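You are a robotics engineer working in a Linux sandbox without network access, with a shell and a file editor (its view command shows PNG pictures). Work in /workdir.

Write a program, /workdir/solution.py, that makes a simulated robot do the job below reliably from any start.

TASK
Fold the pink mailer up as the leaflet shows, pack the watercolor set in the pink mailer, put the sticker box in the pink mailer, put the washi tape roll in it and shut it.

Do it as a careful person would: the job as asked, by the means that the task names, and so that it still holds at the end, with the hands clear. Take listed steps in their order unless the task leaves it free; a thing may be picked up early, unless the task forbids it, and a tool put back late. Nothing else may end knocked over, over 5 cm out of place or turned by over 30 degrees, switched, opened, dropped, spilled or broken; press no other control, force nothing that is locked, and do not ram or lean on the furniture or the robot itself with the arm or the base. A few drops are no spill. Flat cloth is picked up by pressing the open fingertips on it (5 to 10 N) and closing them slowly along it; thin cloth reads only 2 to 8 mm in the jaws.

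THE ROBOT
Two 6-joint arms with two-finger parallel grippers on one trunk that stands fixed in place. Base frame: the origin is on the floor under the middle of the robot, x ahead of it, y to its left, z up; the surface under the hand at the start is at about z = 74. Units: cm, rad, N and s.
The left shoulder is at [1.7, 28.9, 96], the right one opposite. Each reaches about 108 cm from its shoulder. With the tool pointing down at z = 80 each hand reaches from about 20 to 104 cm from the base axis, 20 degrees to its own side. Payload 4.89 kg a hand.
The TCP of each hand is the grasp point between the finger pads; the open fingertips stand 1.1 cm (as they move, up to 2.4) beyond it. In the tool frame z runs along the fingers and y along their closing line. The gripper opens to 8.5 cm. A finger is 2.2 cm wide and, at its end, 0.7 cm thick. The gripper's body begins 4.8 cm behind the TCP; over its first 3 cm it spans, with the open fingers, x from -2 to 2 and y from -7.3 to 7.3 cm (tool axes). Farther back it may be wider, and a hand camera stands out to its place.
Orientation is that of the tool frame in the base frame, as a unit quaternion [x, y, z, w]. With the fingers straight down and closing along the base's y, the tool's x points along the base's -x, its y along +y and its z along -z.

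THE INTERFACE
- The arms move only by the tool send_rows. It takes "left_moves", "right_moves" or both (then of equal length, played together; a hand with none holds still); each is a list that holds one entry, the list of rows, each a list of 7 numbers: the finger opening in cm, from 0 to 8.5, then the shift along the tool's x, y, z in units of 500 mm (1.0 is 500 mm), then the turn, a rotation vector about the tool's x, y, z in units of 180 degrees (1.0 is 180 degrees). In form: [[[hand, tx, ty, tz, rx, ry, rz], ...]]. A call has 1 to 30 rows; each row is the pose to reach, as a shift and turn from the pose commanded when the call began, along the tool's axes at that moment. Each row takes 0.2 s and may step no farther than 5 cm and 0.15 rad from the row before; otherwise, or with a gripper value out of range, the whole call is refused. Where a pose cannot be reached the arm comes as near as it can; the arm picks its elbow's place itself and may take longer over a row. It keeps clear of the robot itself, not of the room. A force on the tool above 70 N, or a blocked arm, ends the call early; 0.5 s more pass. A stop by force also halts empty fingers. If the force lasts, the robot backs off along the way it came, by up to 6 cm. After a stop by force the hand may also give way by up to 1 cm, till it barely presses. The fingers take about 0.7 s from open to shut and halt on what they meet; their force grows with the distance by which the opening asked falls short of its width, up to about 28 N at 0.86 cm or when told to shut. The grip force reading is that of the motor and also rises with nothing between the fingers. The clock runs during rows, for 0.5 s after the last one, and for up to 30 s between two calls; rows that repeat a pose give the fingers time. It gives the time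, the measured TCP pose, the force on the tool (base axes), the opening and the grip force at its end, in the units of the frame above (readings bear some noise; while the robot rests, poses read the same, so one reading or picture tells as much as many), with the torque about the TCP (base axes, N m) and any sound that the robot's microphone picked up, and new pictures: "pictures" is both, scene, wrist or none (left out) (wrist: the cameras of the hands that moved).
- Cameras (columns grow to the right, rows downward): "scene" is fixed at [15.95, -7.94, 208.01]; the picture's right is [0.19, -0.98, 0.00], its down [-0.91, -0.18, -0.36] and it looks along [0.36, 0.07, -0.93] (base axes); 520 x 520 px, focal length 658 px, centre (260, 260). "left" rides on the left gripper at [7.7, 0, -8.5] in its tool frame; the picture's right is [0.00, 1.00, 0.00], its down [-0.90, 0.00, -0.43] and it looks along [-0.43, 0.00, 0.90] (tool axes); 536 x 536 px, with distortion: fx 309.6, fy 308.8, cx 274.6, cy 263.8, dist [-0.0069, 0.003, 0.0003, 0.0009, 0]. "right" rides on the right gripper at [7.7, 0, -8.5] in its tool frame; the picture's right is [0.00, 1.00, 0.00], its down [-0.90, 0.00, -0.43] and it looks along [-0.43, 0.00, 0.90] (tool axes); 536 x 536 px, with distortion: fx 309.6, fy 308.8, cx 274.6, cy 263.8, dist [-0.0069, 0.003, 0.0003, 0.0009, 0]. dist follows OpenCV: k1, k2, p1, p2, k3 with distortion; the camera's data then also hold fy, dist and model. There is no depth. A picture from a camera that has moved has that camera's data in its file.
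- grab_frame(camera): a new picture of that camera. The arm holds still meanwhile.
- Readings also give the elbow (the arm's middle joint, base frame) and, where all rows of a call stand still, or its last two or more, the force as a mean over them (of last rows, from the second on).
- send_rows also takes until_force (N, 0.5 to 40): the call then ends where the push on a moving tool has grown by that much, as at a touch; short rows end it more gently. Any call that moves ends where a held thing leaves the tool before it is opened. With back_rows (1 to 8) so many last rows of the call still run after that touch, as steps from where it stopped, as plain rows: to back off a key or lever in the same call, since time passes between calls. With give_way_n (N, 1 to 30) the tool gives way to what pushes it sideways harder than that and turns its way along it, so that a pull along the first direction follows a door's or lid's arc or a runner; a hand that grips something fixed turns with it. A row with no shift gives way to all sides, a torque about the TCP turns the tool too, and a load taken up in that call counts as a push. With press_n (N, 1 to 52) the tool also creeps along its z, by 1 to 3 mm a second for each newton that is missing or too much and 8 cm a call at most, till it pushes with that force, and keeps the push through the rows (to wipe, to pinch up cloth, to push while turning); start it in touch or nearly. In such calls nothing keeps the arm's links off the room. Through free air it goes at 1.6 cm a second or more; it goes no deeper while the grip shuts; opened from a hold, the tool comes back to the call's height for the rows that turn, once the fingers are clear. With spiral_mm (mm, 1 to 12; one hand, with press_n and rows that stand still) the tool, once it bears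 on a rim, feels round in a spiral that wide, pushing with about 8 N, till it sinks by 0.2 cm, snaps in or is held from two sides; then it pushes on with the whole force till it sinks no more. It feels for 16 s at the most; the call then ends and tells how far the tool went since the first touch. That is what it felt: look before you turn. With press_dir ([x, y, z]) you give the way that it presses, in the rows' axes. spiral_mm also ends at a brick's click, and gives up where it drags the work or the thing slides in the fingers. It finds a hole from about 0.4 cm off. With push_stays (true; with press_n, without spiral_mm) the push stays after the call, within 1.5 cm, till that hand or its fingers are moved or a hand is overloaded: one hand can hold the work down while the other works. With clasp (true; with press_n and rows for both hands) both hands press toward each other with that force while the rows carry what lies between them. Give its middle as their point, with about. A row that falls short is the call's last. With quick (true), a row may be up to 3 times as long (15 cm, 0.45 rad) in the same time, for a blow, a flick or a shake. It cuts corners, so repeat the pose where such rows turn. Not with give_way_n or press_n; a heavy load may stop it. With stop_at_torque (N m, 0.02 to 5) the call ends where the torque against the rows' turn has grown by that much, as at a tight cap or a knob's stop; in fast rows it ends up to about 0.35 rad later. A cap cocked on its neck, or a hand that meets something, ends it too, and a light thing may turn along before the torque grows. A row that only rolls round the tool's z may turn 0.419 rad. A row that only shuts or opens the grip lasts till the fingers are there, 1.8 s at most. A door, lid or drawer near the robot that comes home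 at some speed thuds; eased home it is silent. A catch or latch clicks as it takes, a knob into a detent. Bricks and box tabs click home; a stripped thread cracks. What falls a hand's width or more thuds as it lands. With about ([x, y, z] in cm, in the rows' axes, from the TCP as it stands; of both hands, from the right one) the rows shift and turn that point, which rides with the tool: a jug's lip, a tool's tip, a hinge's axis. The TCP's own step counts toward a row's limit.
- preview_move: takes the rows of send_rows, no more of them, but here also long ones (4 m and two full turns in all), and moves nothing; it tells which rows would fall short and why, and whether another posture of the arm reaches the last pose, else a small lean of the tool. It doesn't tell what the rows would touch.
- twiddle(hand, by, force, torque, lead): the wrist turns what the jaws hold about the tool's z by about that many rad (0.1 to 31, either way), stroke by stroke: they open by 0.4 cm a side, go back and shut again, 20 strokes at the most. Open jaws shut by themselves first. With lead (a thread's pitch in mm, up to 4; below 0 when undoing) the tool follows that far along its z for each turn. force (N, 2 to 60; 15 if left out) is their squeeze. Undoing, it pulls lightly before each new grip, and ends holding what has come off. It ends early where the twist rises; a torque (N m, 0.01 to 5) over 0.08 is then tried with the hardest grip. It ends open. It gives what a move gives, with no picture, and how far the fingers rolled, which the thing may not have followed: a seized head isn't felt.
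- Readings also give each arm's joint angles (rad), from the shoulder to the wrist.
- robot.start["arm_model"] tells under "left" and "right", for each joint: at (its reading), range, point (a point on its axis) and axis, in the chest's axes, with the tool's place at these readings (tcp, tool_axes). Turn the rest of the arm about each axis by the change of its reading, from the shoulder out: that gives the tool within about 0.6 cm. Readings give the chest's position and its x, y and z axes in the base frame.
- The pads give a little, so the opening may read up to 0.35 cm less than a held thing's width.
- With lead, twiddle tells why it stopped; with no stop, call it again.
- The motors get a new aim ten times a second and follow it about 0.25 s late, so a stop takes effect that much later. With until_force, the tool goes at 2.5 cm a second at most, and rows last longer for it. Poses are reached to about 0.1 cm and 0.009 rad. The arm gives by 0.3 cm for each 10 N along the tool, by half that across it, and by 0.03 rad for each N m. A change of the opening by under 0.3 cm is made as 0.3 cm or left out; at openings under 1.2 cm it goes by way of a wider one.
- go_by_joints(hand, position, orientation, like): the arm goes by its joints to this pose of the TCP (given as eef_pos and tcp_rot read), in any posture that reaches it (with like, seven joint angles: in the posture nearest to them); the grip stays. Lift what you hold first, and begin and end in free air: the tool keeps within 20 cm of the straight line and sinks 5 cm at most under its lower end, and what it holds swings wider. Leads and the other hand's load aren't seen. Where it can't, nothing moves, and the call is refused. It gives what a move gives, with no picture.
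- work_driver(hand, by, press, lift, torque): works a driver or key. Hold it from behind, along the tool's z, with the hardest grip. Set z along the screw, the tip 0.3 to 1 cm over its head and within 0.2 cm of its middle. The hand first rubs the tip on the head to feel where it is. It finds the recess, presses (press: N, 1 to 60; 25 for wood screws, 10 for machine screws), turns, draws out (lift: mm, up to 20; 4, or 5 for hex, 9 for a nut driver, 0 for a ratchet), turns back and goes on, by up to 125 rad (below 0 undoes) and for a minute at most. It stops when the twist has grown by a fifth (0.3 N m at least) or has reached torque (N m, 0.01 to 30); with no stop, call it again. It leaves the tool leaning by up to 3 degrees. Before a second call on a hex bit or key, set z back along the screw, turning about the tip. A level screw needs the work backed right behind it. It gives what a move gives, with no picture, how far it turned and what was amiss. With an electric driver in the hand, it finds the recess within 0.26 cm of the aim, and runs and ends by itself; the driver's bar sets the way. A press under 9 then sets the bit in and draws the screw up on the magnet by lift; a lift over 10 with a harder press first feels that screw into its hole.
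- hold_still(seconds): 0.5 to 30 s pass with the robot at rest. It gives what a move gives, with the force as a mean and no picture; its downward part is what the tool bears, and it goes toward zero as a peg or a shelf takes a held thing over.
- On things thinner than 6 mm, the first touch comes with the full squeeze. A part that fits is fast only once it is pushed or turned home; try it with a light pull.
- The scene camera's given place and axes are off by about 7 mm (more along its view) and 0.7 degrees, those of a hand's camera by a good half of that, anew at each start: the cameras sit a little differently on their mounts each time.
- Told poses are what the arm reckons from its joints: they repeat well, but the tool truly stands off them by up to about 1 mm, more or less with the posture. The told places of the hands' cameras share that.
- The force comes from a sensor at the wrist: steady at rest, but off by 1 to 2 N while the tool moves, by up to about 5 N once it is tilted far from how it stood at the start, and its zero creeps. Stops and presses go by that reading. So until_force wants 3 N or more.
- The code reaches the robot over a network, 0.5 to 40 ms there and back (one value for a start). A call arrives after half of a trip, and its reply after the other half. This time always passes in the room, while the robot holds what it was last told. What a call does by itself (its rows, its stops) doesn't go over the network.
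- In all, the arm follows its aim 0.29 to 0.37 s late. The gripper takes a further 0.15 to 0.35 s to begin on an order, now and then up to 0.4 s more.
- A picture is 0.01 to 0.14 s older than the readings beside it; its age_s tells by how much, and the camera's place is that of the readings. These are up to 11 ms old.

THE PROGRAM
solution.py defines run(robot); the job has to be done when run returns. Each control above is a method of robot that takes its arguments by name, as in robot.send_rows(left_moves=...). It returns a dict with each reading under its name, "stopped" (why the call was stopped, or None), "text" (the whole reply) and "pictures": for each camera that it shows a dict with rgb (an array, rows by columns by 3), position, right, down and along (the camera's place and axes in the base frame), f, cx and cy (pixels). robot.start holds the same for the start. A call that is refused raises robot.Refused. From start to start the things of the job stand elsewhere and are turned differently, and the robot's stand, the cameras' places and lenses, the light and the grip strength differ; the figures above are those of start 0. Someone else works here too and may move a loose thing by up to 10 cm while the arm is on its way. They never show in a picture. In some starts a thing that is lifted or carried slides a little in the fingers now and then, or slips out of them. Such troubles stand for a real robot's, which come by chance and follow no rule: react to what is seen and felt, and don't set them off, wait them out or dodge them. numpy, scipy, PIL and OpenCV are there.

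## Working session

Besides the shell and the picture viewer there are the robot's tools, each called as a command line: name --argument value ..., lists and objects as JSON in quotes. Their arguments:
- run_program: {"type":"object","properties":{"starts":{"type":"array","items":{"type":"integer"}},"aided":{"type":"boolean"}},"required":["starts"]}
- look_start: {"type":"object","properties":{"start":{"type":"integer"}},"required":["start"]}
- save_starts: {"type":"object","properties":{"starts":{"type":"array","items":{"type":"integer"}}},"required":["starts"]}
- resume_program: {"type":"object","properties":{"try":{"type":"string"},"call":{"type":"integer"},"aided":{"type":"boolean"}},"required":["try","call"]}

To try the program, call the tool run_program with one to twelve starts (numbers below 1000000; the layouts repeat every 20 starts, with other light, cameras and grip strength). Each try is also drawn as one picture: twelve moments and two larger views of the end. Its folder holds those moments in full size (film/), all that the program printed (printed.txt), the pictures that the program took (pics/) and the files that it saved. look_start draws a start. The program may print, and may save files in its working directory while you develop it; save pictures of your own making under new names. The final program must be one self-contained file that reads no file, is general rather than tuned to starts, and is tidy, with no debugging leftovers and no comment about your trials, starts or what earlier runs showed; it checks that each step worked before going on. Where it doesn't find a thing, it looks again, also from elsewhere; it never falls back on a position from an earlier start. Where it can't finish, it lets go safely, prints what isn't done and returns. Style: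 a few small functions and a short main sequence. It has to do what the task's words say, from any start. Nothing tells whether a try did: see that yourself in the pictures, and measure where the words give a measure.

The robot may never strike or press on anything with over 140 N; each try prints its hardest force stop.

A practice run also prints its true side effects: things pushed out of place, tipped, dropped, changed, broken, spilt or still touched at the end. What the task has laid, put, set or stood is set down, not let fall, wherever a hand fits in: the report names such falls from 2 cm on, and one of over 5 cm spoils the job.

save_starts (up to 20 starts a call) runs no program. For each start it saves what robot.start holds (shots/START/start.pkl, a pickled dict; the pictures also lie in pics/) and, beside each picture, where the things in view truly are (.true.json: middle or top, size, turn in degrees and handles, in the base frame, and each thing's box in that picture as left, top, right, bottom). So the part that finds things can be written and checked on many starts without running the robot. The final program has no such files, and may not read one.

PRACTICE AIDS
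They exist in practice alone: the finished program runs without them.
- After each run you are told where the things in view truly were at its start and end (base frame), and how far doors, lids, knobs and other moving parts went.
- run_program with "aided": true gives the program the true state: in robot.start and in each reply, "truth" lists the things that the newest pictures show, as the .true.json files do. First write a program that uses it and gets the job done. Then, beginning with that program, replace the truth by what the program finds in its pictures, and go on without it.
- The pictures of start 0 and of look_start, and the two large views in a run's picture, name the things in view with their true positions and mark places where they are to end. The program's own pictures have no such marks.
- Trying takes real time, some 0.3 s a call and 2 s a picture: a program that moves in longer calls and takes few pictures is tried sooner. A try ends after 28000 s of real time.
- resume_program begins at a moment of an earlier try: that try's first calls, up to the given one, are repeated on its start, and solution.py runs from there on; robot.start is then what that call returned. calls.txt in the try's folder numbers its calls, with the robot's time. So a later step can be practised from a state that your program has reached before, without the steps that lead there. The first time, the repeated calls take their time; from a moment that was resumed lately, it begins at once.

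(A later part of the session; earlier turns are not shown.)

run_program --starts '[126,100,101,46,48,120,127,131,133,134,136,138]' --aided true

```text
start 126: the program ran to its end; ended at 796 s after 347 calls; force stops 0; side effects: none; picture: runs/055_start126/film.png
truly, at the start (base frame, cm): pink mailer middle [59.2, -10.8, 74.1], turned 134.0 degrees; watercolor set middle [70.1, 12.2, 74.8], turned 26.0 degrees; pink mailer inside top [58.9, -11.1, 74.3], turned 134.0 degrees; sticker box middle [80.5, -39.0, 74.8], turned -121.0 degrees; washi tape roll middle [49.5, -51.4, 74.8], turned -149.0 degrees; pink mailer right front ear middle [57.8, 3.2, 74.1], turned to -0.0 degrees (shut 90.0, open 0.0); pink mailer right outer wall middle [50.8, -2.2, 74.1], turned to -0.0 degrees (shut 90.0, open 0.0); pink mailer right wall top middle [48.3, 0.4, 74.1], turned to 0.0 degrees (shut 90.0, open 0.0); pink mailer left lid wing middle [53.6, -30.4, 74.1], turned to 0.0 degrees (shut 90.0, open 0.0); pink mailer right inner wall middle [45.8, 2.9, 74.1], turned to 0.0 degrees (shut 90.0, open 0.0); pink mailer front wall middle [65.6, -4.6, 74.1], turned to 0.0 degrees (shut 90.0, open 0.0); pink mailer right back ear middle [45.2, -9.1, 74.1], turned to 0.0 degrees (shut 90.0, open 0.0); pink mailer left back ear middle [60.6, -24.8, 74.1], turned to 0.0 degrees (shut 90.0, open 0.0); pink mailer tuck flap middle [40.6, -29.0, 74.1], turned to -0.0 degrees (shut 90.0, open 0.0); pink mailer lid middle [46.6, -23.1, 74.1], turned to -0.0 degrees (shut 90.0, open 0.0); pink mailer back wall middle [52.8, -17.1, 74.1], turned to -0.0 degrees (shut 90.0, open 0.0)
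truly, at the end (base frame, cm): pink mailer middle [54.0, 0.5, 74.1], turned -89.0 degrees; watercolor set middle [56.9, 0.5, 75.1], turned 91.0 degrees; pink mailer inside top [54.4, 0.5, 74.3], turned -89.0 degrees; pink mailer left wall top middle [53.9, 9.0, 80.7], turned to 86.8 degrees (shut 90.0, open 0.0); pink mailer right wall top middle [54.1, -8.0, 80.7], turned to 88.2 degrees (shut 90.0, open 0.0); cup lid middle [56.2, 29.0, 75.1], turned 90.0 degrees; cup lid middle [48.0, 29.0, 75.1], turned 90.0 degrees; cup lid middle [64.4, 29.0, 75.1], turned 90.0 degrees; pink mailer left outer wall middle [53.9, 9.4, 77.4], turned to 89.6 degrees (shut 90.0, open 0.0); pink mailer right outer wall middle [54.1, -8.4, 77.4], turned to 89.6 degrees (shut 90.0, open 0.0); pink mailer left lid wing middle [54.1, 8.2, 78.0], turned to 90.8 degrees (shut 90.0, open 0.0); pink mailer right lid wing middle [54.2, -7.2, 78.0], turned to 90.6 degrees (shut 90.0, open 0.0); pink mailer left inner wall middle [53.9, 8.6, 77.5], turned to 92.6 degrees (shut 90.0, open 0.0); pink mailer right inner wall middle [54.1, -7.6, 77.5], turned to 91.2 degrees (shut 90.0, open 0.0); pink mailer right front ear middle [50.9, -8.0, 77.3], turned to 89.5 degrees (shut 90.0, open 0.0); cup lid middle [72.6, 29.0, 75.1], turned 90.0 degrees
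truly, parts that move: pink mailer right front ear turns from 90 (shut) to 0 (open) degrees: -0 at the start, -27.9 to 157.3 on the way, 89.5 at the end; pink mailer right outer wall turns from 90 (shut) to 0 (open) degrees: -0 at the start, -0 to 90.4 on the way, 89.6 at the end; pink mailer right wall top turns from 90 (shut) to 0 (open) degrees: 0 at the start, 0 to 99.2 on the way, 88.2 at the end; pink mailer left lid wing turns from 90 (shut) to 0 (open) degrees: 0 at the start, 0 to 157 on the way, 90.8 at the end; pink mailer right inner wall turns from 90 (shut) to 0 (open) degrees: 0 at the start, 0 to 110.2 on the way, 91.2 at the end; pink mailer front wall turns from 90 (shut) to 0 (open) degrees: 0 at the start, -0.6 to 146.7 on the way, 89.4 at the end; pink mailer right back ear turns from 90 (shut) to 0 (open) degrees: 0 at the start, -15.4 to 159.2 on the way, 89.5 at the end; pink mailer left back ear turns from 90 (shut) to 0 (open) degrees: 0 at the start, -23.2 to 158.5 on the way, 89.8 at the end
 16 survey edge 39.57 (-0.08 -0.09 0.1) (0.06 0.08 1.8) (-0.48 1.14 -88.5) (-0.01 0.01 0.0)
    goal y 0 ['water']
trouble: the watercolor set slipped from the fingers
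    packed water [0.  3.  1.1] yaw 1 tilt 0
    load stick (-0.23 -0.04 0.4) dz 0.00 tilt 0 w 5.97 f 6
    packed stick [ 0.6 -1.8  1.1] yaw 0 tilt 0
    load washi (-0.22 0.08 0.0) dz 0.00 tilt 0 w 4.29 f 17
    packed water [0.  3.  1.1] yaw 0 tilt 0
    packed stick [ 3.5 -1.9  1.1] yaw -1 tilt 0
    packed washi [-3.6 -1.7  1.1] yaw -60 tilt 0
final lid=91 lwt=87
end t796 calls 347 real 4069 01:17

start 100: the program ran to its end; ended at 699 s after 314 calls; force stops 0; side effects: none; picture: runs/055_start100/film.png
truly, at the start (base frame, cm): pink mailer middle [56.3, -13.3, 74.1], turned -38.0 degrees; watercolor set middle [58.4, 28.4, 74.8], turned -145.0 degrees; pink mailer inside top [56.5, -13.0, 74.3], turned -38.0 degrees; sticker box middle [55.5, -38.6, 74.8], turned -89.0 degrees; washi tape roll middle [81.9, -33.1, 74.8], turned 149.0 degrees; pink mailer left lid wing middle [59.2, 6.8, 74.1], turned to 0.0 degrees (shut 90.0, open 0.0); pink mailer right front ear middle [59.6, -27.0, 74.1], turned to -0.0 degrees (shut 90.0, open 0.0); pink mailer left back ear middle [53.0, 0.4, 74.1], turned to 0.0 degrees (shut 90.0, open 0.0); pink mailer front wall middle [50.8, -20.3, 74.1], turned to 0.0 degrees (shut 90.0, open 0.0); pink mailer tuck flap middle [72.3, 7.2, 74.1], turned to -0.0 degrees (shut 90.0, open 0.0); pink mailer lid middle [67.2, 0.6, 74.1], turned to -0.0 degrees (shut 90.0, open 0.0); pink mailer back wall middle [61.8, -6.3, 74.1], turned to -0.0 degrees (shut 90.0, open 0.0); pink mailer right outer wall middle [65.8, -20.8, 74.1], turned to -0.0 degrees (shut 90.0, open 0.0); pink mailer left wall top middle [43.9, -3.7, 74.1], turned to -0.0 degrees (shut 90.0, open 0.0); pink mailer left inner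 wall middle [41.2, -1.5, 74.1], turned to -0.0 degrees (shut 90.0, open 0.0); pink mailer left outer wall middle [46.8, -5.9, 74.1], turned to -0.0 degrees (shut 90.0, open 0.0)
truly, at the end (base frame, cm): pink mailer middle [54.4, -0.6, 74.1], turned -93.0 degrees; watercolor set middle [57.3, -0.8, 75.1], turned -93.0 degrees; pink mailer inside top [54.8, -0.6, 74.3], turned -93.0 degrees; pink mailer left wall top middle [54.9, 7.9, 80.7], turned to 90.3 degrees (shut 90.0, open 0.0); pink mailer right wall top middle [53.9, -9.1, 80.7], turned to 88.6 degrees (shut 90.0, open 0.0); pink mailer left outer wall middle [54.9, 8.3, 77.4], turned to 89.6 degrees (shut 90.0, open 0.0); pink mailer right outer wall middle [53.8, -9.4, 77.4], turned to 89.6 degrees (shut 90.0, open 0.0); pink mailer right lid wing middle [54.0, -8.3, 78.0], turned to 89.6 degrees (shut 90.0, open 0.0); pink mailer left lid wing middle [55.0, 7.1, 78.0], turned to 90.0 degrees (shut 90.0, open 0.0); pink mailer left front ear middle [51.7, 8.1, 77.3], turned to 89.5 degrees (shut 90.0, open 0.0); pink mailer right inner wall middle [53.9, -8.7, 77.5], turned to 90.8 degrees (shut 90.0, open 0.0); pink mailer left inner wall middle [54.9, 7.5, 77.5], turned to 89.1 degrees (shut 90.0, open 0.0); pink mailer right front ear middle [50.7, -8.9, 77.3], turned to 89.5 degrees (shut 90.0, open 0.0); cup lid middle [56.2, 39.0, 75.1], turned 90.0 degrees; cup lid middle [48.0, 39.0, 75.1], turned 90.0 degrees; cup lid middle [64.4, 39.0, 75.1], turned 90.0 degrees
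truly, parts that move: pink mailer left lid wing turns from 90 (shut) to 0 (open) degrees: 0 at the start, 0 to 155.9 on the way, 90 at the end; pink mailer right front ear turns from 90 (shut) to 0 (open) degrees: -0 at the start, -27.9 to 160.3 on the way, 89.5 at the end; pink mailer left back ear turns from 90 (shut) to 0 (open) degrees: 0 at the start, -23.1 to 155.7 on the way, 89.5 at the end; pink mailer front wall turns from 90 (shut) to 0 (open) degrees: 0 at the start, -0.6 to 146.8 on the way, 89.4 at the end; pink mailer tuck flap turns from 90 (shut) to 0 (open) degrees: -0 at the start, -0 to 122.4 on the way, 88.1 at the end; pink mailer lid turns from 90 (shut) to 0 (open) degrees: -0 at the start, -38.8 to 91.5 on the way, 91.5 at the end; pink mailer back wall turns from 90 (shut) to 0 (open) degrees: -0 at the start, -0.6 to 144.8 on the way, 90.9 at the end; pink mailer right outer wall turns from 90 (shut) to 0 (open) degrees: -0 at the start, -0 to 90.4 on the way, 89.6 at the end
 16 survey edge 39.70 (-0.03 0.07 0.0) (0.05 0.00 0.8) (-0.03 0.05 -0.5) (0.13 0.01 0.0)
    goal y 0 []
    packed water [0.1 3.  1.1] yaw 0 tilt 0
    load stick (-0.19 0.06 -0.4) dz 0.00 tilt 0 w 5.97 f 9
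    packed stick [ 0.6 -1.8  1.1] yaw 0 tilt 0
trouble: the washi tape roll slipped from the fingers
    packed water [0.1 2.9 1.1] yaw 0 tilt 0
    packed stick [ 3.6 -1.8  1.1] yaw 1 tilt 0
    packed washi [-3.6 -1.8  1.1] yaw 59 tilt 0
final lid=92
end t699 calls 314 real 3658 01:18

start 101: the program ran to its end; ended at 767 s after 336 calls; force stops 0; side effects: none; picture: runs/055_start101/film.png
truly, at the start (base frame, cm): pink mailer middle [78.4, -8.5, 74.1], turned 65.0 degrees; watercolor set middle [70.2, 29.5, 74.8], turned 27.0 degrees; pink mailer inside top [78.0, -8.4, 74.3], turned 65.0 degrees; sticker box middle [57.1, -18.6, 74.8], turned 172.0 degrees; washi tape roll middle [69.0, -36.5, 74.8], turned 78.0 degrees; pink mailer tuck flap middle [54.8, 2.5, 74.1], turned to -0.0 degrees (shut 90.0, open 0.0); pink mailer right lid wing middle [66.6, 8.1, 74.1], turned to 0.0 degrees (shut 90.0, open 0.0); pink mailer lid middle [62.4, -1.1, 74.1], turned to -0.0 degrees (shut 90.0, open 0.0); cup lid middle [58.0, 39.0, 75.1], turned 90.0 degrees; pink mailer left inner wall middle [70.3, -25.9, 74.1], turned to 0.0 degrees (shut 90.0, open 0.0); pink mailer right back ear middle [75.1, 5.1, 74.1], turned to 0.0 degrees (shut 90.0, open 0.0); cup lid middle [66.2, 39.0, 75.1], turned 90.0 degrees; pink mailer left wall top middle [71.8, -22.7, 74.1], turned to 0.0 degrees (shut 90.0, open 0.0); pink mailer left back ear middle [65.8, -14.8, 74.1], turned to 0.0 degrees (shut 90.0, open 0.0); pink mailer back wall middle [70.3, -4.8, 74.1], turned to -0.0 degrees (shut 90.0, open 0.0); pink mailer left lid wing middle [58.1, -10.2, 74.1], turned to 0.0 degrees (shut 90.0, open 0.0)
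truly, at the end (base frame, cm): pink mailer middle [58.5, -0.6, 74.1], turned -93.0 degrees; watercolor set middle [61.4, -0.7, 75.1], turned 87.0 degrees; pink mailer inside top [58.9, -0.6, 74.3], turned -93.0 degrees; pink mailer right wall top middle [58.1, -9.1, 80.7], turned to 89.0 degrees (shut 90.0, open 0.0); pink mailer left wall top middle [58.8, 7.9, 80.7], turned to 86.7 degrees (shut 90.0, open 0.0); pink mailer right outer wall middle [58.1, -9.4, 77.4], turned to 89.6 degrees (shut 90.0, open 0.0); pink mailer left outer wall middle [58.9, 8.3, 77.4], turned to 89.6 degrees (shut 90.0, open 0.0); pink mailer right lid wing middle [58.2, -8.3, 78.0], turned to 89.3 degrees (shut 90.0, open 0.0); pink mailer left lid wing middle [58.9, 7.2, 78.0], turned to 89.1 degrees (shut 90.0, open 0.0); pink mailer right inner wall middle [58.1, -8.7, 77.5], turned to 90.4 degrees (shut 90.0, open 0.0); pink mailer left inner wall middle [58.8, 7.6, 77.5], turned to 92.7 degrees (shut 90.0, open 0.0); pink mailer right front ear middle [54.9, -8.9, 77.3], turned to 89.5 degrees (shut 90.0, open 0.0); pink mailer lid middle [58.5, -0.6, 80.4], turned to 91.4 degrees (shut 90.0, open 0.0); cup lid middle [74.4, 39.0, 75.1], turned 90.0 degrees; pink mailer back wall middle [64.0, -0.8, 77.4], turned to 90.9 degrees (shut 90.0, open 0.0); pink mailer front wall middle [52.8, -0.3, 77.4], turned to 89.4 degrees (shut 90.0, open 0.0)
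truly, parts that move: pink mailer tuck flap turns from 90 (shut) to 0 (open) degrees: -0 at the start, -0 to 122.2 on the way, 88.1 at the end; pink mailer right lid wing turns from 90 (shut) to 0 (open) degrees: 0 at the start, 0 to 154.8 on the way, 89.3 at the end; pink mailer lid turns from 90 (shut) to 0 (open) degrees: -0 at the start, -39.4 to 91.5 on the way, 91.4 at the end; pink mailer left inner wall turns from 90 (shut) to 0 (open) degrees: 0 at the start, 0 to 110.8 on the way, 92.7 at the end; pink mailer right back ear turns from 90 (shut) to 0 (open) degrees: 0 at the start, -15.2 to 156 on the way, 89.5 at the end; pink mailer left wall top turns from 90 (shut) to 0 (open) degrees: 0 at the start, 0 to 87.9 on the way, 86.7 at the end; pink mailer left back ear turns from 90 (shut) to 0 (open) degrees: 0 at the start, -23 to 156.5 on the way, 89.5 at the end; pink mailer back wall turns from 90 (shut) to 0 (open) degrees: -0 at the start, -0.6 to 144.7 on the way, 90.9 at the end
 16 survey edge 49.64 (-0.13 -0.06 -0.0) (0.05 -0.10 -0.0) (-0.07 0.03 0.1) (-0.02 0.10 0.0)
    goal y 0 ['stick']
    packed water [-0.1  3.   1.1] yaw 0 tilt 0
    packed stick [ 0.7 -1.7  1.1] yaw 0 tilt 0
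    packed water [-0.1  3.   1.1] yaw 0 tilt 0
    packed stick [ 3.7 -1.7  1.1] yaw 1 tilt 0
    packed washi [-3.6 -1.7  1.1] yaw -13 tilt 0
final lid=91 lwt=87
end t767 calls 336 real 3849 01:18

start 46: the program ran to its end; ended at 829 s after 361 calls; force stops 0; side effects: none; picture: runs/055_start46/film.png
truly, at the start (base frame, cm): pink mailer middle [59.2, -10.8, 74.1], turned 134.0 degrees; watercolor set middle [70.1, 12.2, 74.8], turned 26.0 degrees; pink mailer inside top [58.9, -11.1, 74.3], turned 134.0 degrees; sticker box middle [80.5, -39.0, 74.8], turned -121.0 degrees; washi tape roll middle [49.5, -51.4, 74.8], turned -149.0 degrees; pink mailer right front ear middle [57.8, 3.2, 74.1], turned to -0.0 degrees (shut 90.0, open 0.0); pink mailer right wall top middle [48.3, 0.4, 74.1], turned to 0.0 degrees (shut 90.0, open 0.0); pink mailer right outer wall middle [50.8, -2.2, 74.1], turned to -0.0 degrees (shut 90.0, open 0.0); pink mailer right inner wall middle [45.8, 2.9, 74.1], turned to 0.0 degrees (shut 90.0, open 0.0); pink mailer tuck flap middle [40.6, -29.0, 74.1], turned to -0.0 degrees (shut 90.0, open 0.0); pink mailer front wall middle [65.6, -4.6, 74.1], turned to 0.0 degrees (shut 90.0, open 0.0); pink mailer left lid wing middle [53.6, -30.4, 74.1], turned to 0.0 degrees (shut 90.0, open 0.0); pink mailer right back ear middle [45.2, -9.1, 74.1], turned to 0.0 degrees (shut 90.0, open 0.0); pink mailer lid middle [46.6, -23.1, 74.1], turned to -0.0 degrees (shut 90.0, open 0.0); cup lid middle [56.2, 29.0, 75.1], turned 90.0 degrees; pink mailer back wall middle [52.8, -17.1, 74.1], turned to -0.0 degrees (shut 90.0, open 0.0)
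truly, at the end (base frame, cm): pink mailer middle [53.7, 0.3, 74.1], turned -88.0 degrees; watercolor set middle [56.5, 0.5, 75.1], turned 92.0 degrees; pink mailer inside top [54.1, 0.3, 74.3], turned -88.0 degrees; pink mailer left wall top middle [53.5, 8.8, 80.7], turned to 87.4 degrees (shut 90.0, open 0.0); pink mailer right wall top middle [53.9, -8.2, 80.6], turned to 91.9 degrees (shut 90.0, open 0.0); cup lid middle [56.2, 29.0, 75.1], turned 90.0 degrees; cup lid middle [48.0, 29.0, 75.1], turned 90.0 degrees; poaching cup middle [56.2, 37.5, 75.8], turned -90.0 degrees; cup lid middle [64.4, 29.0, 75.1], turned 90.0 degrees; pink mailer left outer wall middle [53.5, 9.2, 77.4], turned to 89.6 degrees (shut 90.0, open 0.0); pink mailer left lid wing middle [53.6, 8.0, 78.0], turned to 89.9 degrees (shut 90.0, open 0.0); pink mailer right outer wall middle [53.9, -8.5, 77.4], turned to 89.6 degrees (shut 90.0, open 0.0); poaching cup middle [48.0, 37.5, 75.8], turned -90.0 degrees; pink mailer left inner wall middle [53.5, 8.5, 77.5], turned to 92.0 degrees (shut 90.0, open 0.0); pink mailer right lid wing middle [54.0, -7.3, 78.0], turned to 90.6 degrees (shut 90.0, open 0.0); pink mailer right inner wall middle [53.9, -7.8, 77.4], turned to 87.5 degrees (shut 90.0, open 0.0)
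truly, parts that move: pink mailer right front ear turns from 90 (shut) to 0 (open) degrees: -0 at the start, -27.9 to 159.5 on the way, 89.5 at the end; pink mailer right wall top turns from 90 (shut) to 0 (open) degrees: 0 at the start, 0 to 99.2 on the way, 91.9 at the end; pink mailer right outer wall turns from 90 (shut) to 0 (open) degrees: -0 at the start, -0 to 90.4 on the way, 89.6 at the end; pink mailer right inner wall turns from 90 (shut) to 0 (open) degrees: 0 at the start, 0 to 105.5 on the way, 87.5 at the end; pink mailer tuck flap turns from 90 (shut) to 0 (open) degrees: -0 at the start, -0 to 122.1 on the way, 88.1 at the end; pink mailer front wall turns from 90 (shut) to 0 (open) degrees: 0 at the start, -0.6 to 147 on the way, 89.4 at the end; pink mailer left lid wing turns from 90 (shut) to 0 (open) degrees: 0 at the start, 0 to 155.6 on the way, 89.9 at the end; pink mailer right back ear turns from 90 (shut) to 0 (open) degrees: 0 at the start, -15.5 to 157.4 on the way, 89.5 at the end
 24 survey edge 39.55 (-0.10 -0.09 0.2) (-0.13 0.05 1.5) (0.06 -0.00 -0.6) (0.04 0.01 0.0)
    goal y 0 ['water']
    packed water [-0.1  3.   1.1] yaw 0 tilt 0
trouble: the sticker box slipped from the fingers
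    load stick (-0.18 0.08 0.6) dz 0.00 tilt 0 w 5.95 f 6
    load stick (-0.26 -0.01 -0.6) dz 0.00 tilt 0 w 5.95 f 6
    packed stick [ 0.5 -1.7  1.1] yaw 0 tilt 0
    load washi (-0.21 0.09 0.0) dz 0.00 tilt 0 w 4.27 f 18
    load washi (-0.23 -0.03 -0.4) dz 0.00 tilt 0 w 4.27 f 19
    packed water [-0.1  3.   1.1] yaw 0 tilt 0
    packed stick [ 3.5 -1.9  1.1] yaw -4 tilt 0
    packed washi [-3.7 -1.6  1.1] yaw -61 tilt 0
final lid=91
end t829 calls 361 real 4069 01:18

start 48: the program ran to its end; ended at 695 s after 291 calls; force stops 0; side effects: none; picture: runs/055_start48/film.png
truly, at the start (base frame, cm): pink mailer middle [74.4, 0.1, 74.1], turned -109.0 degrees; watercolor set middle [72.7, 34.5, 74.8], turned 46.0 degrees; pink mailer inside top [74.8, 0.0, 74.3], turned -109.0 degrees; sticker box middle [89.7, -25.7, 74.8], turned 166.0 degrees; washi tape roll middle [77.1, -23.9, 74.8], turned 180.0 degrees; pink mailer left front ear middle [69.7, 13.4, 74.1], turned to -0.0 degrees (shut 90.0, open 0.0); pink mailer front wall middle [66.1, 3.0, 74.1], turned to 0.0 degrees (shut 90.0, open 0.0); pink mailer right inner wall middle [68.3, -18.0, 74.1], turned to 0.0 degrees (shut 90.0, open 0.0); pink mailer right wall top middle [69.4, -14.7, 74.1], turned to 0.0 degrees (shut 90.0, open 0.0); pink mailer right outer wall middle [70.5, -11.3, 74.1], turned to -0.0 degrees (shut 90.0, open 0.0); pink mailer left outer wall middle [78.3, 11.6, 74.1], turned to -0.0 degrees (shut 90.0, open 0.0); pink mailer right front ear middle [62.6, -7.4, 74.1], turned to -0.0 degrees (shut 90.0, open 0.0); cup lid middle [63.0, 44.0, 75.1], turned 90.0 degrees; pink mailer left wall top middle [79.5, 15.0, 74.1], turned to 0.0 degrees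 (shut 90.0, open 0.0); pink mailer left inner wall middle [80.6, 18.3, 74.1], turned to 0.0 degrees (shut 90.0, open 0.0); pink mailer right back ear middle [79.2, -13.1, 74.1], turned to 0.0 degrees (shut 90.0, open 0.0)
truly, at the end (base frame, cm): pink mailer middle [62.8, 0.1, 74.1], turned -90.0 degrees; watercolor set middle [65.7, 0.1, 75.1], turned 90.0 degrees; pink mailer inside top [63.2, 0.1, 74.3], turned -90.0 degrees; washi tape roll middle [60.8, 3.6, 75.1], turned -180.0 degrees; pink mailer left wall top middle [62.7, 8.6, 80.7], turned to 87.7 degrees (shut 90.0, open 0.0); pink mailer right wall top middle [62.9, -8.4, 80.6], turned to 91.8 degrees (shut 90.0, open 0.0); pink mailer left outer wall middle [62.7, 8.9, 77.4], turned to 89.6 degrees (shut 90.0, open 0.0); pink mailer right outer wall middle [62.9, -8.8, 77.4], turned to 89.6 degrees (shut 90.0, open 0.0); pink mailer left lid wing middle [62.9, 7.8, 78.0], turned to 90.6 degrees (shut 90.0, open 0.0); pink mailer right lid wing middle [63.0, -7.6, 78.0], turned to 89.7 degrees (shut 90.0, open 0.0); pink mailer left inner wall middle [62.7, 8.2, 77.5], turned to 91.6 degrees (shut 90.0, open 0.0); pink mailer right inner wall middle [62.9, -8.0, 77.4], turned to 87.6 degrees (shut 90.0, open 0.0); pink mailer lid middle [62.9, 0.1, 80.4], turned to 91.4 degrees (shut 90.0, open 0.0); cup lid middle [71.2, 44.0, 75.1], turned 90.0 degrees; pink mailer back wall middle [68.4, 0.1, 77.4], turned to 90.9 degrees (shut 90.0, open 0.0); pink mailer front wall middle [57.1, 0.1, 77.4], turned to 89.4 degrees (shut 90.0, open 0.0)
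truly, parts that move: pink mailer left front ear turns from 90 (shut) to 0 (open) degrees: -0 at the start, -24 to 161.8 on the way, 89.6 at the end; pink mailer front wall turns from 90 (shut) to 0 (open) degrees: 0 at the start, -0.7 to 145.1 on the way, 89.4 at the end; pink mailer right inner wall turns from 90 (shut) to 0 (open) degrees: 0 at the start, 0 to 107.4 on the way, 87.6 at the end; pink mailer right wall top turns from 90 (shut) to 0 (open) degrees: 0 at the start, 0 to 99.2 on the way, 91.8 at the end; pink mailer right outer wall turns from 90 (shut) to 0 (open) degrees: -0 at the start, -0 to 90.4 on the way, 89.6 at the end; pink mailer left outer wall turns from 90 (shut) to 0 (open) degrees: -0 at the start, -0 to 90.5 on the way, 89.6 at the end; pink mailer right front ear turns from 90 (shut) to 0 (open) degrees: -0 at the start, -24 to 163.4 on the way, 89.5 at the end; pink mailer left wall top turns from 90 (shut) to 0 (open) degrees: 0 at the start, 0 to 88.8 on the way, 87.7 at the end
 16 survey edge 54.77 (0.10 -0.05 0.1) (0.13 -0.12 0.0) (0.00 0.10 -0.6) (0.02 -0.11 0.0)
    goal y 0 []
    packed water [0.  3.  1.1] yaw 0 tilt 0
    packed stick [ 0.7 -1.7  1.1] yaw 0 tilt 0
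    packed water [0.1 3.  1.1] yaw 0 tilt 0
    packed stick [ 3.7 -1.8  1.1] yaw -1 tilt 0
    packed washi [-3.5 -1.7  1.1] yaw -90 tilt 0
final lid=91
end t695 calls 291 real 3484 01:19

start 120: the program ran to its end; ended at 728 s after 314 calls; force stops 0; side effects: none; picture: runs/055_start120/film.png
truly, at the start (base frame, cm): pink mailer middle [56.3, -13.3, 74.1], turned -38.0 degrees; watercolor set middle [58.4, 28.4, 74.8], turned -145.0 degrees; pink mailer inside top [56.5, -13.0, 74.3], turned -38.0 degrees; sticker box middle [55.4, -38.6, 74.8], turned -89.0 degrees; washi tape roll middle [81.9, -33.1, 74.8], turned 149.0 degrees; pink mailer left lid wing middle [59.2, 6.8, 74.1], turned to 0.0 degrees (shut 90.0, open 0.0); pink mailer left back ear middle [53.0, 0.3, 74.1], turned to 0.0 degrees (shut 90.0, open 0.0); pink mailer lid middle [67.2, 0.6, 74.1], turned to -0.0 degrees (shut 90.0, open 0.0); pink mailer back wall middle [61.8, -6.3, 74.1], turned to -0.0 degrees (shut 90.0, open 0.0); pink mailer left wall top middle [43.9, -3.7, 74.1], turned to -0.0 degrees (shut 90.0, open 0.0); pink mailer tuck flap middle [72.3, 7.1, 74.1], turned to -0.0 degrees (shut 90.0, open 0.0); pink mailer left outer wall middle [46.8, -5.9, 74.1], turned to -0.0 degrees (shut 90.0, open 0.0); pink mailer left inner wall middle [41.2, -1.5, 74.1], turned to -0.0 degrees (shut 90.0, open 0.0); pink mailer right front ear middle [59.5, -27.0, 74.1], turned to -0.0 degrees (shut 90.0, open 0.0); pink mailer right inner wall middle [71.4, -25.2, 74.1], turned to 0.0 degrees (shut 90.0, open 0.0); pink mailer right wall top middle [68.6, -23.0, 74.1], turned to 0.0 degrees (shut 90.0, open 0.0)
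truly, at the end (base frame, cm): pink mailer middle [54.5, -0.9, 74.1], turned -92.0 degrees; watercolor set middle [57.4, -1.0, 75.1], turned -92.0 degrees; pink mailer inside top [54.9, -0.9, 74.3], turned -92.0 degrees; washi tape roll middle [52.6, 2.7, 75.1], turned 150.0 degrees; pink mailer right wall top middle [54.2, -9.4, 80.7], turned to 89.7 degrees (shut 90.0, open 0.0); pink mailer left wall top middle [54.8, 7.6, 80.6], turned to 92.8 degrees (shut 90.0, open 0.0); pink mailer right outer wall middle [54.2, -9.8, 77.4], turned to 89.6 degrees (shut 90.0, open 0.0); pink mailer left outer wall middle [54.8, 7.9, 77.4], turned to 89.6 degrees (shut 90.0, open 0.0); pink mailer right lid wing middle [54.3, -8.7, 78.0], turned to 89.1 degrees (shut 90.0, open 0.0); pink mailer left lid wing middle [54.9, 6.8, 78.0], turned to 89.3 degrees (shut 90.0, open 0.0); pink mailer right inner wall middle [54.2, -9.1, 77.5], turned to 89.7 degrees (shut 90.0, open 0.0); pink mailer left inner wall middle [54.8, 7.2, 77.4], turned to 86.5 degrees (shut 90.0, open 0.0); pink mailer right front ear middle [51.0, -9.3, 77.3], turned to 89.5 degrees (shut 90.0, open 0.0); pink mailer lid middle [54.5, -0.9, 80.4], turned to 91.4 degrees (shut 90.0, open 0.0); pink mailer back wall middle [60.1, -1.1, 77.4], turned to 90.9 degrees (shut 90.0, open 0.0); pink mailer front wall middle [48.8, -0.7, 77.4], turned to 89.4 degrees (shut 90.0, open 0.0)
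truly, parts that move: pink mailer left lid wing turns from 90 (shut) to 0 (open) degrees: 0 at the start, 0 to 154.6 on the way, 89.3 at the end; pink mailer left back ear turns from 90 (shut) to 0 (open) degrees: 0 at the start, -23.6 to 157.1 on the way, 89.5 at the end; pink mailer lid turns from 90 (shut) to 0 (open) degrees: -0 at the start, -37.4 to 91.5 on the way, 91.4 at the end; pink mailer back wall turns from 90 (shut) to 0 (open) degrees: -0 at the start, -0.4 to 145 on the way, 90.9 at the end; pink mailer left wall top turns from 90 (shut) to 0 (open) degrees: -0 at the start, -0 to 94.1 on the way, 92.8 at the end; pink mailer tuck flap turns from 90 (shut) to 0 (open) degrees: -0 at the start, -0 to 120.5 on the way, 88.2 at the end; pink mailer left outer wall turns from 90 (shut) to 0 (open) degrees: -0 at the start, -0 to 90.5 on the way, 89.6 at the end; pink mailer left inner wall turns from 90 (shut) to 0 (open) degrees: -0 at the start, -0 to 110.6 on the way, 86.5 at the end
 16 survey edge 39.60 (-0.11 -0.05 -0.0) (-0.04 -0.21 1.2) (-0.01 0.08 0.5) (-0.11 0.02 0.0)
    goal y 0 []
    packed water [-0.1  3.   1.1] yaw 0 tilt 0
    load stick (-0.14 0.15 0.3) dz 0.00 tilt 0 w 5.96 f 10
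    packed stick [ 0.8 -1.9  1.1] yaw 0 tilt 0
    load washi (-0.24 0.12 0.0) dz 0.00 tilt 0 w 4.24 f 20
    load washi (-0.22 0.14 0.4) dz 0.00 tilt 0 w 4.24 f 20
    packed water [-0.1  3.   1.1] yaw 0 tilt 0
    packed stick [ 3.7 -1.9  1.1] yaw 1 tilt 0
    packed washi [-3.6 -1.8  1.1] yaw 62 tilt 0
final lid=91 liw=86
end t728 calls 314 real 3856 01:18

start 127: the program ran to its end; ended at 686 s after 295 calls; force stops 0; side effects: none; picture: runs/055_start127/film.png
truly, at the start (base frame, cm): pink mailer middle [54.3, -10.9, 74.1], turned -94.0 degrees; watercolor set middle [49.1, 30.2, 74.8], turned -142.0 degrees; pink mailer inside top [54.7, -11.0, 74.3], turned -94.0 degrees; sticker box middle [61.3, -36.8, 74.8], turned 72.0 degrees; washi tape roll middle [70.7, -36.5, 74.8], turned -158.0 degrees; pink mailer left inner wall middle [55.6, 8.2, 74.1], turned to 0.0 degrees (shut 90.0, open 0.0); pink mailer left wall top middle [55.4, 4.7, 74.1], turned to 0.0 degrees (shut 90.0, open 0.0); pink mailer left outer wall middle [55.1, 1.1, 74.1], turned to -0.0 degrees (shut 90.0, open 0.0); pink mailer left front ear middle [46.3, 0.7, 74.1], turned to -0.0 degrees (shut 90.0, open 0.0); pink mailer left back ear middle [63.8, -0.6, 74.1], turned to 0.0 degrees (shut 90.0, open 0.0); pink mailer right inner wall middle [52.9, -30.1, 74.1], turned to 0.0 degrees (shut 90.0, open 0.0); pink mailer right wall top middle [53.1, -26.6, 74.1], turned to 0.0 degrees (shut 90.0, open 0.0); pink mailer right outer wall middle [53.4, -23.0, 74.1], turned to -0.0 degrees (shut 90.0, open 0.0); pink mailer left lid wing middle [72.6, -2.1, 74.1], turned to 0.0 degrees (shut 90.0, open 0.0); pink mailer front wall middle [45.4, -10.3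, 74.1], turned to -0.0 degrees (shut 90.0, open 0.0); pink mailer right front ear middle [44.7, -21.3, 74.1], turned to -0.0 degrees (shut 90.0, open 0.0)
truly, at the end (base frame, cm): pink mailer middle [55.0, -2.3, 74.1], turned -90.0 degrees; watercolor set middle [57.9, -2.3, 75.1], turned -90.0 degrees; pink mailer inside top [55.4, -2.3, 74.3], turned -90.0 degrees; pink mailer left wall top middle [55.0, 6.3, 80.6], turned to 92.8 degrees (shut 90.0, open 0.0); pink mailer right wall top middle [55.0, -10.8, 80.6], turned to 91.7 degrees (shut 90.0, open 0.0); pink mailer left outer wall middle [55.0, 6.6, 77.4], turned to 89.6 degrees (shut 90.0, open 0.0); pink mailer right outer wall middle [55.0, -11.1, 77.4], turned to 89.6 degrees (shut 90.0, open 0.0); pink mailer left lid wing middle [55.2, 5.4, 78.0], turned to 90.1 degrees (shut 90.0, open 0.0); pink mailer right lid wing middle [55.1, -10.0, 78.0], turned to 89.7 degrees (shut 90.0, open 0.0); pink mailer left inner wall middle [55.0, 5.9, 77.4], turned to 86.6 degrees (shut 90.0, open 0.0); pink mailer right inner wall middle [55.0, -10.4, 77.4], turned to 87.7 degrees (shut 90.0, open 0.0); pink mailer left front ear middle [51.9, 6.3, 77.3], turned to 89.5 degrees (shut 90.0, open 0.0); pink mailer right front ear middle [51.8, -10.8, 77.3], turned to 89.5 degrees (shut 90.0, open 0.0); cup lid middle [53.0, 39.0, 75.1], turned 90.0 degrees; cup lid middle [61.2, 39.0, 75.1], turned 90.0 degrees; pink mailer lid middle [55.1, -2.3, 80.4], turned to 91.4 degrees (shut 90.0, open 0.0)
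truly, parts that move: pink mailer left inner wall turns from 90 (shut) to 0 (open) degrees: 0 at the start, 0 to 110.6 on the way, 86.6 at the end; pink mailer left wall top turns from 90 (shut) to 0 (open) degrees: 0 at the start, 0 to 94.2 on the way, 92.8 at the end; pink mailer left outer wall turns from 90 (shut) to 0 (open) degrees: -0 at the start, -0 to 90.4 on the way, 89.6 at the end; pink mailer left front ear turns from 90 (shut) to 0 (open) degrees: -0 at the start, -27.9 to 158.8 on the way, 89.5 at the end; pink mailer left back ear turns from 90 (shut) to 0 (open) degrees: 0 at the start, -23.1 to 161.3 on the way, 89.5 at the end; pink mailer right inner wall turns from 90 (shut) to 0 (open) degrees: 0 at the start, 0 to 110.1 on the way, 87.7 at the end; pink mailer right wall top turns from 90 (shut) to 0 (open) degrees: 0 at the start, 0 to 99 on the way, 91.7 at the end; pink mailer right outer wall turns from 90 (shut) to 0 (open) degrees: -0 at the start, -0 to 90.4 on the way, 89.6 at the end
 16 survey edge 44.73 (-0.01 -0.05 -0.1) (0.09 -0.21 -0.3) (0.11 -0.11 -0.3) (0.01 -0.02 0.0)
    goal y -2 []
    packed water [0.  3.  1.1] yaw 0 tilt 0
    packed stick [ 0.6 -1.8  1.1] yaw 0 tilt 0
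    packed water [0.  3.  1.1] yaw 0 tilt 0
    packed stick [ 3.7 -1.7  1.1] yaw 0 tilt 0
    packed washi [-3.6 -1.9  1.1] yaw -67 tilt 0
final lid=91 liw=87
end t686 calls 295 real 3646 01:17

start 131: the program ran to its end; ended at 686 s after 292 calls; force stops 0; side effects: none; picture: runs/055_start131/film.png
truly, at the start (base frame, cm): pink mailer middle [57.5, 6.0, 74.1], turned -98.0 degrees; watercolor set middle [72.5, 30.8, 74.8], turned 167.0 degrees; pink mailer inside top [57.9, 6.0, 74.3], turned -98.0 degrees; sticker box middle [58.5, -37.9, 74.8], turned 55.0 degrees; washi tape roll middle [64.5, -21.6, 74.8], turned -62.0 degrees; pink mailer right inner wall middle [54.9, -13.0, 74.1], turned to 0.0 degrees (shut 90.0, open 0.0); pink mailer left front ear middle [50.3, 18.1, 74.1], turned to -0.0 degrees (shut 90.0, open 0.0); pink mailer left outer wall middle [59.2, 18.0, 74.1], turned to -0.0 degrees (shut 90.0, open 0.0); pink mailer right wall top middle [55.4, -9.5, 74.1], turned to 0.0 degrees (shut 90.0, open 0.0); pink mailer left wall top middle [59.7, 21.6, 74.1], turned to 0.0 degrees (shut 90.0, open 0.0); pink mailer left inner wall middle [60.1, 25.1, 74.1], turned to 0.0 degrees (shut 90.0, open 0.0); pink mailer front wall middle [48.7, 7.2, 74.1], turned to 0.0 degrees (shut 90.0, open 0.0); pink mailer right outer wall middle [55.9, -6.0, 74.1], turned to -0.0 degrees (shut 90.0, open 0.0); pink mailer right back ear middle [64.7, -6.1, 74.1], turned to 0.0 degrees (shut 90.0, open 0.0); pink mailer left back ear middle [67.7, 15.7, 74.1], turned to 0.0 degrees (shut 90.0, open 0.0); pink mailer right front ear middle [47.4, -3.7, 74.1], turned to -0.0 degrees (shut 90.0, open 0.0)
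truly, at the end (base frame, cm): pink mailer middle [54.3, 3.8, 74.1], turned -90.0 degrees; watercolor set middle [57.2, 3.8, 75.1], turned 90.0 degrees; pink mailer inside top [54.7, 3.8, 74.3], turned -90.0 degrees; pink mailer left wall top middle [54.3, 12.3, 80.6], turned to 92.7 degrees (shut 90.0, open 0.0); pink mailer right wall top middle [54.3, -4.7, 80.7], turned to 89.0 degrees (shut 90.0, open 0.0); pink mailer left outer wall middle [54.3, 12.6, 77.4], turned to 89.6 degrees (shut 90.0, open 0.0); pink mailer left lid wing middle [54.5, 11.5, 78.0], turned to 90.4 degrees (shut 90.0, open 0.0); pink mailer right outer wall middle [54.3, -5.1, 77.4], turned to 89.6 degrees (shut 90.0, open 0.0); pink mailer left inner wall middle [54.3, 11.9, 77.4], turned to 86.6 degrees (shut 90.0, open 0.0); pink mailer right lid wing middle [54.4, -3.9, 78.0], turned to 90.0 degrees (shut 90.0, open 0.0); pink mailer right inner wall middle [54.3, -4.4, 77.5], turned to 90.4 degrees (shut 90.0, open 0.0); cup lid middle [53.0, 44.0, 75.1], turned 90.0 degrees; pink mailer lid middle [54.4, 3.8, 80.4], turned to 91.4 degrees (shut 90.0, open 0.0); cup lid middle [69.4, 44.0, 75.1], turned 90.0 degrees; pink mailer back wall middle [59.9, 3.8, 77.4], turned to 90.9 degrees (shut 90.0, open 0.0); pink mailer front wall middle [48.6, 3.8, 77.4], turned to 89.4 degrees (shut 90.0, open 0.0)
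truly, parts that move: pink mailer right inner wall turns from 90 (shut) to 0 (open) degrees: 0 at the start, 0 to 110.3 on the way, 90.4 at the end; pink mailer left front ear turns from 90 (shut) to 0 (open) degrees: -0 at the start, -27.9 to 164.5 on the way, 89.5 at the end; pink mailer left outer wall turns from 90 (shut) to 0 (open) degrees: -0 at the start, -0 to 90.5 on the way, 89.6 at the end; pink mailer right wall top turns from 90 (shut) to 0 (open) degrees: 0 at the start, 0 to 99.2 on the way, 89 at the end; pink mailer left wall top turns from 90 (shut) to 0 (open) degrees: 0 at the start, 0 to 94.1 on the way, 92.7 at the end; pink mailer left inner wall turns from 90 (shut) to 0 (open) degrees: 0 at the start, 0 to 110.3 on the way, 86.6 at the end; pink mailer front wall turns from 90 (shut) to 0 (open) degrees: 0 at the start, -0.6 to 147 on the way, 89.4 at the end; pink mailer right outer wall turns from 90 (shut) to 0 (open) degrees: -0 at the start, -0 to 90.4 on the way, 89.6 at the end
 16 survey edge 44.70 (0.06 -0.07 0.2) (-0.28 -0.07 0.5) (0.10 0.08 -0.9) (0.02 -0.08 0.0)
    goal y 4 []
    load water (0.09 0.35 0.7) dz -0.05 tilt 0 w 7.20 f 19
    load water (0.24 -0.06 -0.4) dz 0.05 tilt 0 w 7.20 f 19
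    packed water [0.1 2.9 1.1] yaw 0 tilt 0
    packed stick [ 0.7 -2.   1.1] yaw 0 tilt 0
    packed water [0.1 2.9 1.1] yaw 0 tilt 0
    packed stick [ 3.7 -1.9  1.1] yaw -1 tilt 0
    packed washi [-3.5 -1.8  1.1] yaw 29 tilt 0
final lid=91 liw=87
end t686 calls 292 real 3784 01:17

start 133: the program ran to its end; ended at 730 s after 332 calls; force stops 0; side effects: none; picture: runs/055_start133/film.png
truly, at the start (base frame, cm): pink mailer middle [63.9, -2.7, 74.1], turned -78.0 degrees; watercolor set middle [62.9, 32.5, 74.8], turned -86.0 degrees; pink mailer inside top [64.3, -2.6, 74.3], turned -78.0 degrees; sticker box middle [55.9, -24.3, 74.8], turned 81.0 degrees; washi tape roll middle [81.9, -21.3, 74.8], turned -40.0 degrees; pink mailer left inner wall middle [59.9, 16.1, 74.1], turned to 0.0 degrees (shut 90.0, open 0.0); cup lid middle [58.0, 44.0, 75.1], turned 90.0 degrees; cup lid middle [66.2, 44.0, 75.1], turned 90.0 degrees; pink mailer left wall top middle [60.6, 12.7, 74.1], turned to 0.0 degrees (shut 90.0, open 0.0); cup lid middle [74.4, 44.0, 75.1], turned 90.0 degrees; pink mailer right inner wall middle [67.9, -21.5, 74.1], turned to 0.0 degrees (shut 90.0, open 0.0); yellow painting t-shirt middle [74.7, -58.0, 76.2], its own corners (two of the hem, then the upper outer ends) [[69.7, -60.3, 74.3], [75.1, -57.4, 74.2], [78.0, -64.2, 74.1], [70.3, -46.5, 74.1]], the middle of its top edge [79.2, -54.5, 74.2], 22% lying open; pink mailer left outer wall middle [61.4, 9.2, 74.1], turned to -0.0 degrees (shut 90.0, open 0.0); pink mailer left back ear middle [70.2, 9.9, 74.1], turned to 0.0 degrees (shut 90.0, open 0.0); poaching cup middle [58.0, 52.5, 75.8], turned -90.0 degrees; poaching cup middle [66.2, 52.5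, 75.8], turned -90.0 degrees
truly, at the end (base frame, cm): pink mailer middle [58.2, 0.0, 74.1], turned -92.0 degrees; watercolor set middle [61.1, -0.2, 75.1], turned -92.0 degrees; pink mailer inside top [58.6, -0.1, 74.3], turned -92.0 degrees; pink mailer right wall top middle [57.9, -8.6, 80.7], turned to 89.1 degrees (shut 90.0, open 0.0); pink mailer left wall top middle [58.4, 8.5, 80.6], turned to 92.8 degrees (shut 90.0, open 0.0); pink mailer right outer wall middle [57.9, -8.9, 77.4], turned to 89.6 degrees (shut 90.0, open 0.0); pink mailer left outer wall middle [58.5, 8.8, 77.4], turned to 89.6 degrees (shut 90.0, open 0.0); pink mailer right lid wing middle [58.1, -7.7, 78.0], turned to 92.0 degrees (shut 90.0, open 0.0); pink mailer left lid wing middle [58.6, 7.7, 78.0], turned to 89.5 degrees (shut 90.0, open 0.0); pink mailer right inner wall middle [57.9, -8.2, 77.5], turned to 90.3 degrees (shut 90.0, open 0.0); pink mailer left front ear middle [55.3, 8.6, 77.3], turned to 89.5 degrees (shut 90.0, open 0.0); pink mailer left inner wall middle [58.4, 8.1, 77.4], turned to 86.5 degrees (shut 90.0, open 0.0); pink mailer right front ear middle [54.7, -8.5, 77.3], turned to 89.5 degrees (shut 90.0, open 0.0); pink mailer lid middle [58.2, -0.1, 80.4], turned to 91.4 degrees (shut 90.0, open 0.0); pink mailer back wall middle [63.8, -0.2, 77.4], turned to 90.9 degrees (shut 90.0, open 0.0); pink mailer front wall middle [52.5, 0.1, 77.4], turned to 89.4 degrees (shut 90.0, open 0.0)
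truly, parts that move: pink mailer left inner wall turns from 90 (shut) to 0 (open) degrees: 0 at the start, 0 to 110.4 on the way, 86.5 at the end; pink mailer left wall top turns from 90 (shut) to 0 (open) degrees: 0 at the start, 0 to 94.1 on the way, 92.8 at the end; pink mailer right inner wall turns from 90 (shut) to 0 (open) degrees: 0 at the start, 0 to 110.2 on the way, 90.3 at the end; pink mailer left outer wall turns from 90 (shut) to 0 (open) degrees: -0 at the start, -0 to 90.5 on the way, 89.6 at the end; pink mailer left back ear turns from 90 (shut) to 0 (open) degrees: 0 at the start, -22.5 to 156.2 on the way, 89.5 at the end; pink mailer right wall top turns from 90 (shut) to 0 (open) degrees: 0 at the start, 0 to 99.1 on the way, 89.1 at the end; pink mailer right outer wall turns from 90 (shut) to 0 (open) degrees: -0 at the start, -0 to 90.4 on the way, 89.6 at the end; pink mailer right front ear turns from 90 (shut) to 0 (open) degrees: -0 at the start, -23.2 to 159.3 on the way, 89.5 at the end
 16 survey edge 49.65 (0.01 0.08 0.1) (0.05 -0.08 -0.9) (0.13 -0.05 -0.3) (-0.01 -0.00 0.0)
    goal y 0 ['stick', 'washi']
    packed water [0.1 2.9 1.1] yaw 0 tilt 0
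    packed stick [ 0.7 -1.7  1.1] yaw 0 tilt 0
    packed water [0.1 3.  1.1] yaw 0 tilt 0
    packed stick [ 3.7 -1.7  1.1] yaw 1 tilt 0
    packed washi [-3.5 -1.8  1.1] yaw 51 tilt 0
final lid=91 liw=86
end t730 calls 332 real 3776 01:19

start 134: the program ran to its end; ended at 708 s after 312 calls; force stops 0; side effects: none; picture: runs/055_start134/film.png
truly, at the start (base frame, cm): pink mailer middle [56.1, 6.6, 74.1], turned -59.0 degrees; watercolor set middle [58.8, 33.0, 74.8], turned -99.0 degrees; pink mailer inside top [56.4, 6.8, 74.3], turned -59.0 degrees; sticker box middle [67.8, -27.2, 74.8], turned 34.0 degrees; washi tape roll middle [50.0, -18.8, 74.8], turned 92.0 degrees; pink mailer left lid wing middle [66.0, 24.4, 74.1], turned to 0.0 degrees (shut 90.0, open 0.0); pink mailer left back ear middle [57.9, 20.6, 74.1], turned to 0.0 degrees (shut 90.0, open 0.0); cup lid middle [61.2, 44.0, 75.1], turned 90.0 degrees; cup lid middle [69.4, 44.0, 75.1], turned 90.0 degrees; pink mailer lid middle [71.2, 15.7, 74.1], turned to -0.0 degrees (shut 90.0, open 0.0); pink mailer tuck flap middle [78.4, 20.0, 74.1], turned to -0.0 degrees (shut 90.0, open 0.0); cup lid middle [53.0, 44.0, 75.1], turned 90.0 degrees; pink mailer back wall middle [63.7, 11.2, 74.1], turned to -0.0 degrees (shut 90.0, open 0.0); cup lid middle [77.6, 44.0, 75.1], turned 90.0 degrees; pink mailer left wall top middle [48.0, 20.1, 74.1], turned to 0.0 degrees (shut 90.0, open 0.0); pink mailer left outer wall middle [49.9, 17.0, 74.1], turned to -0.0 degrees (shut 90.0, open 0.0)
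truly, at the end (base frame, cm): pink mailer middle [54.8, 0.4, 74.1], turned -94.0 degrees; watercolor set middle [57.8, 0.2, 75.1], turned -94.0 degrees; pink mailer inside top [55.2, 0.4, 74.3], turned -94.0 degrees; sticker box middle [52.7, -3.1, 75.1], turned 88.0 degrees; pink mailer left wall top middle [55.5, 8.9, 80.6], turned to 90.9 degrees (shut 90.0, open 0.0); pink mailer right wall top middle [54.2, -8.1, 80.7], turned to 88.1 degrees (shut 90.0, open 0.0); pink mailer left outer wall middle [55.5, 9.3, 77.4], turned to 89.6 degrees (shut 90.0, open 0.0); pink mailer left lid wing middle [55.6, 8.1, 78.0], turned to 89.1 degrees (shut 90.0, open 0.0); pink mailer right outer wall middle [54.1, -8.4, 77.4], turned to 89.6 degrees (shut 90.0, open 0.0); pink mailer left front ear middle [52.3, 9.2, 77.3], turned to 89.5 degrees (shut 90.0, open 0.0); pink mailer right lid wing middle [54.4, -7.2, 78.0], turned to 90.5 degrees (shut 90.0, open 0.0); pink mailer left inner wall middle [55.5, 8.5, 77.4], turned to 88.5 degrees (shut 90.0, open 0.0); pink mailer right inner wall middle [54.2, -7.7, 77.5], turned to 91.3 degrees (shut 90.0, open 0.0); pink mailer right front ear middle [51.0, -7.8, 77.3], turned to 89.5 degrees (shut 90.0, open 0.0); pink mailer lid middle [54.9, 0.4, 80.4], turned to 91.4 degrees (shut 90.0, open 0.0); pink mailer front wall middle [49.2, 0.9, 77.4], turned to 89.4 degrees (shut 90.0, open 0.0)
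truly, parts that move: pink mailer left lid wing turns from 90 (shut) to 0 (open) degrees: 0 at the start, 0 to 154.2 on the way, 89.1 at the end; pink mailer left back ear turns from 90 (shut) to 0 (open) degrees: 0 at the start, -22.7 to 157.3 on the way, 89.5 at the end; pink mailer lid turns from 90 (shut) to 0 (open) degrees: -0 at the start, -38.6 to 91.5 on the way, 91.4 at the end; pink mailer tuck flap turns from 90 (shut) to 0 (open) degrees: -0 at the start, -0 to 121.6 on the way, 88.1 at the end; pink mailer back wall turns from 90 (shut) to 0 (open) degrees: -0 at the start, -0.7 to 144.6 on the way, 90.9 at the end; pink mailer left wall top turns from 90 (shut) to 0 (open) degrees: 0 at the start, 0 to 91.6 on the way, 90.9 at the end; pink mailer left outer wall turns from 90 (shut) to 0 (open) degrees: -0 at the start, -0 to 90.5 on the way, 89.6 at the end; pink mailer right front ear turns from 90 (shut) to 0 (open) degrees: -0 at the start, -27.9 to 158.8 on the way, 89.5 at the end
 16 survey edge 44.70 (-0.01 0.04 0.1) (-0.01 0.10 0.3) (0.01 0.09 -0.0) (0.14 0.04 0.0)
    goal y 0 ['washi']
    packed water [-0.1  2.9  1.1] yaw 0 tilt 0
    load stick (-0.06 0.22 0.6) dz 0.00 tilt 0 w 5.97 f 9
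    packed stick [ 0.6 -1.9  1.1] yaw 0 tilt 0
    packed water [-0.   2.9  1.1] yaw 0 tilt 0
    packed stick [ 3.7 -1.7  1.1] yaw 3 tilt 0
    packed washi [-3.6 -1.8  1.1] yaw 0 tilt 0
final lid=91
end t708 calls 312 real 3717 01:19

start 136: the program ran to its end; ended at 700 s after 309 calls; force stops 0; side effects: none; picture: runs/055_start136/film.png
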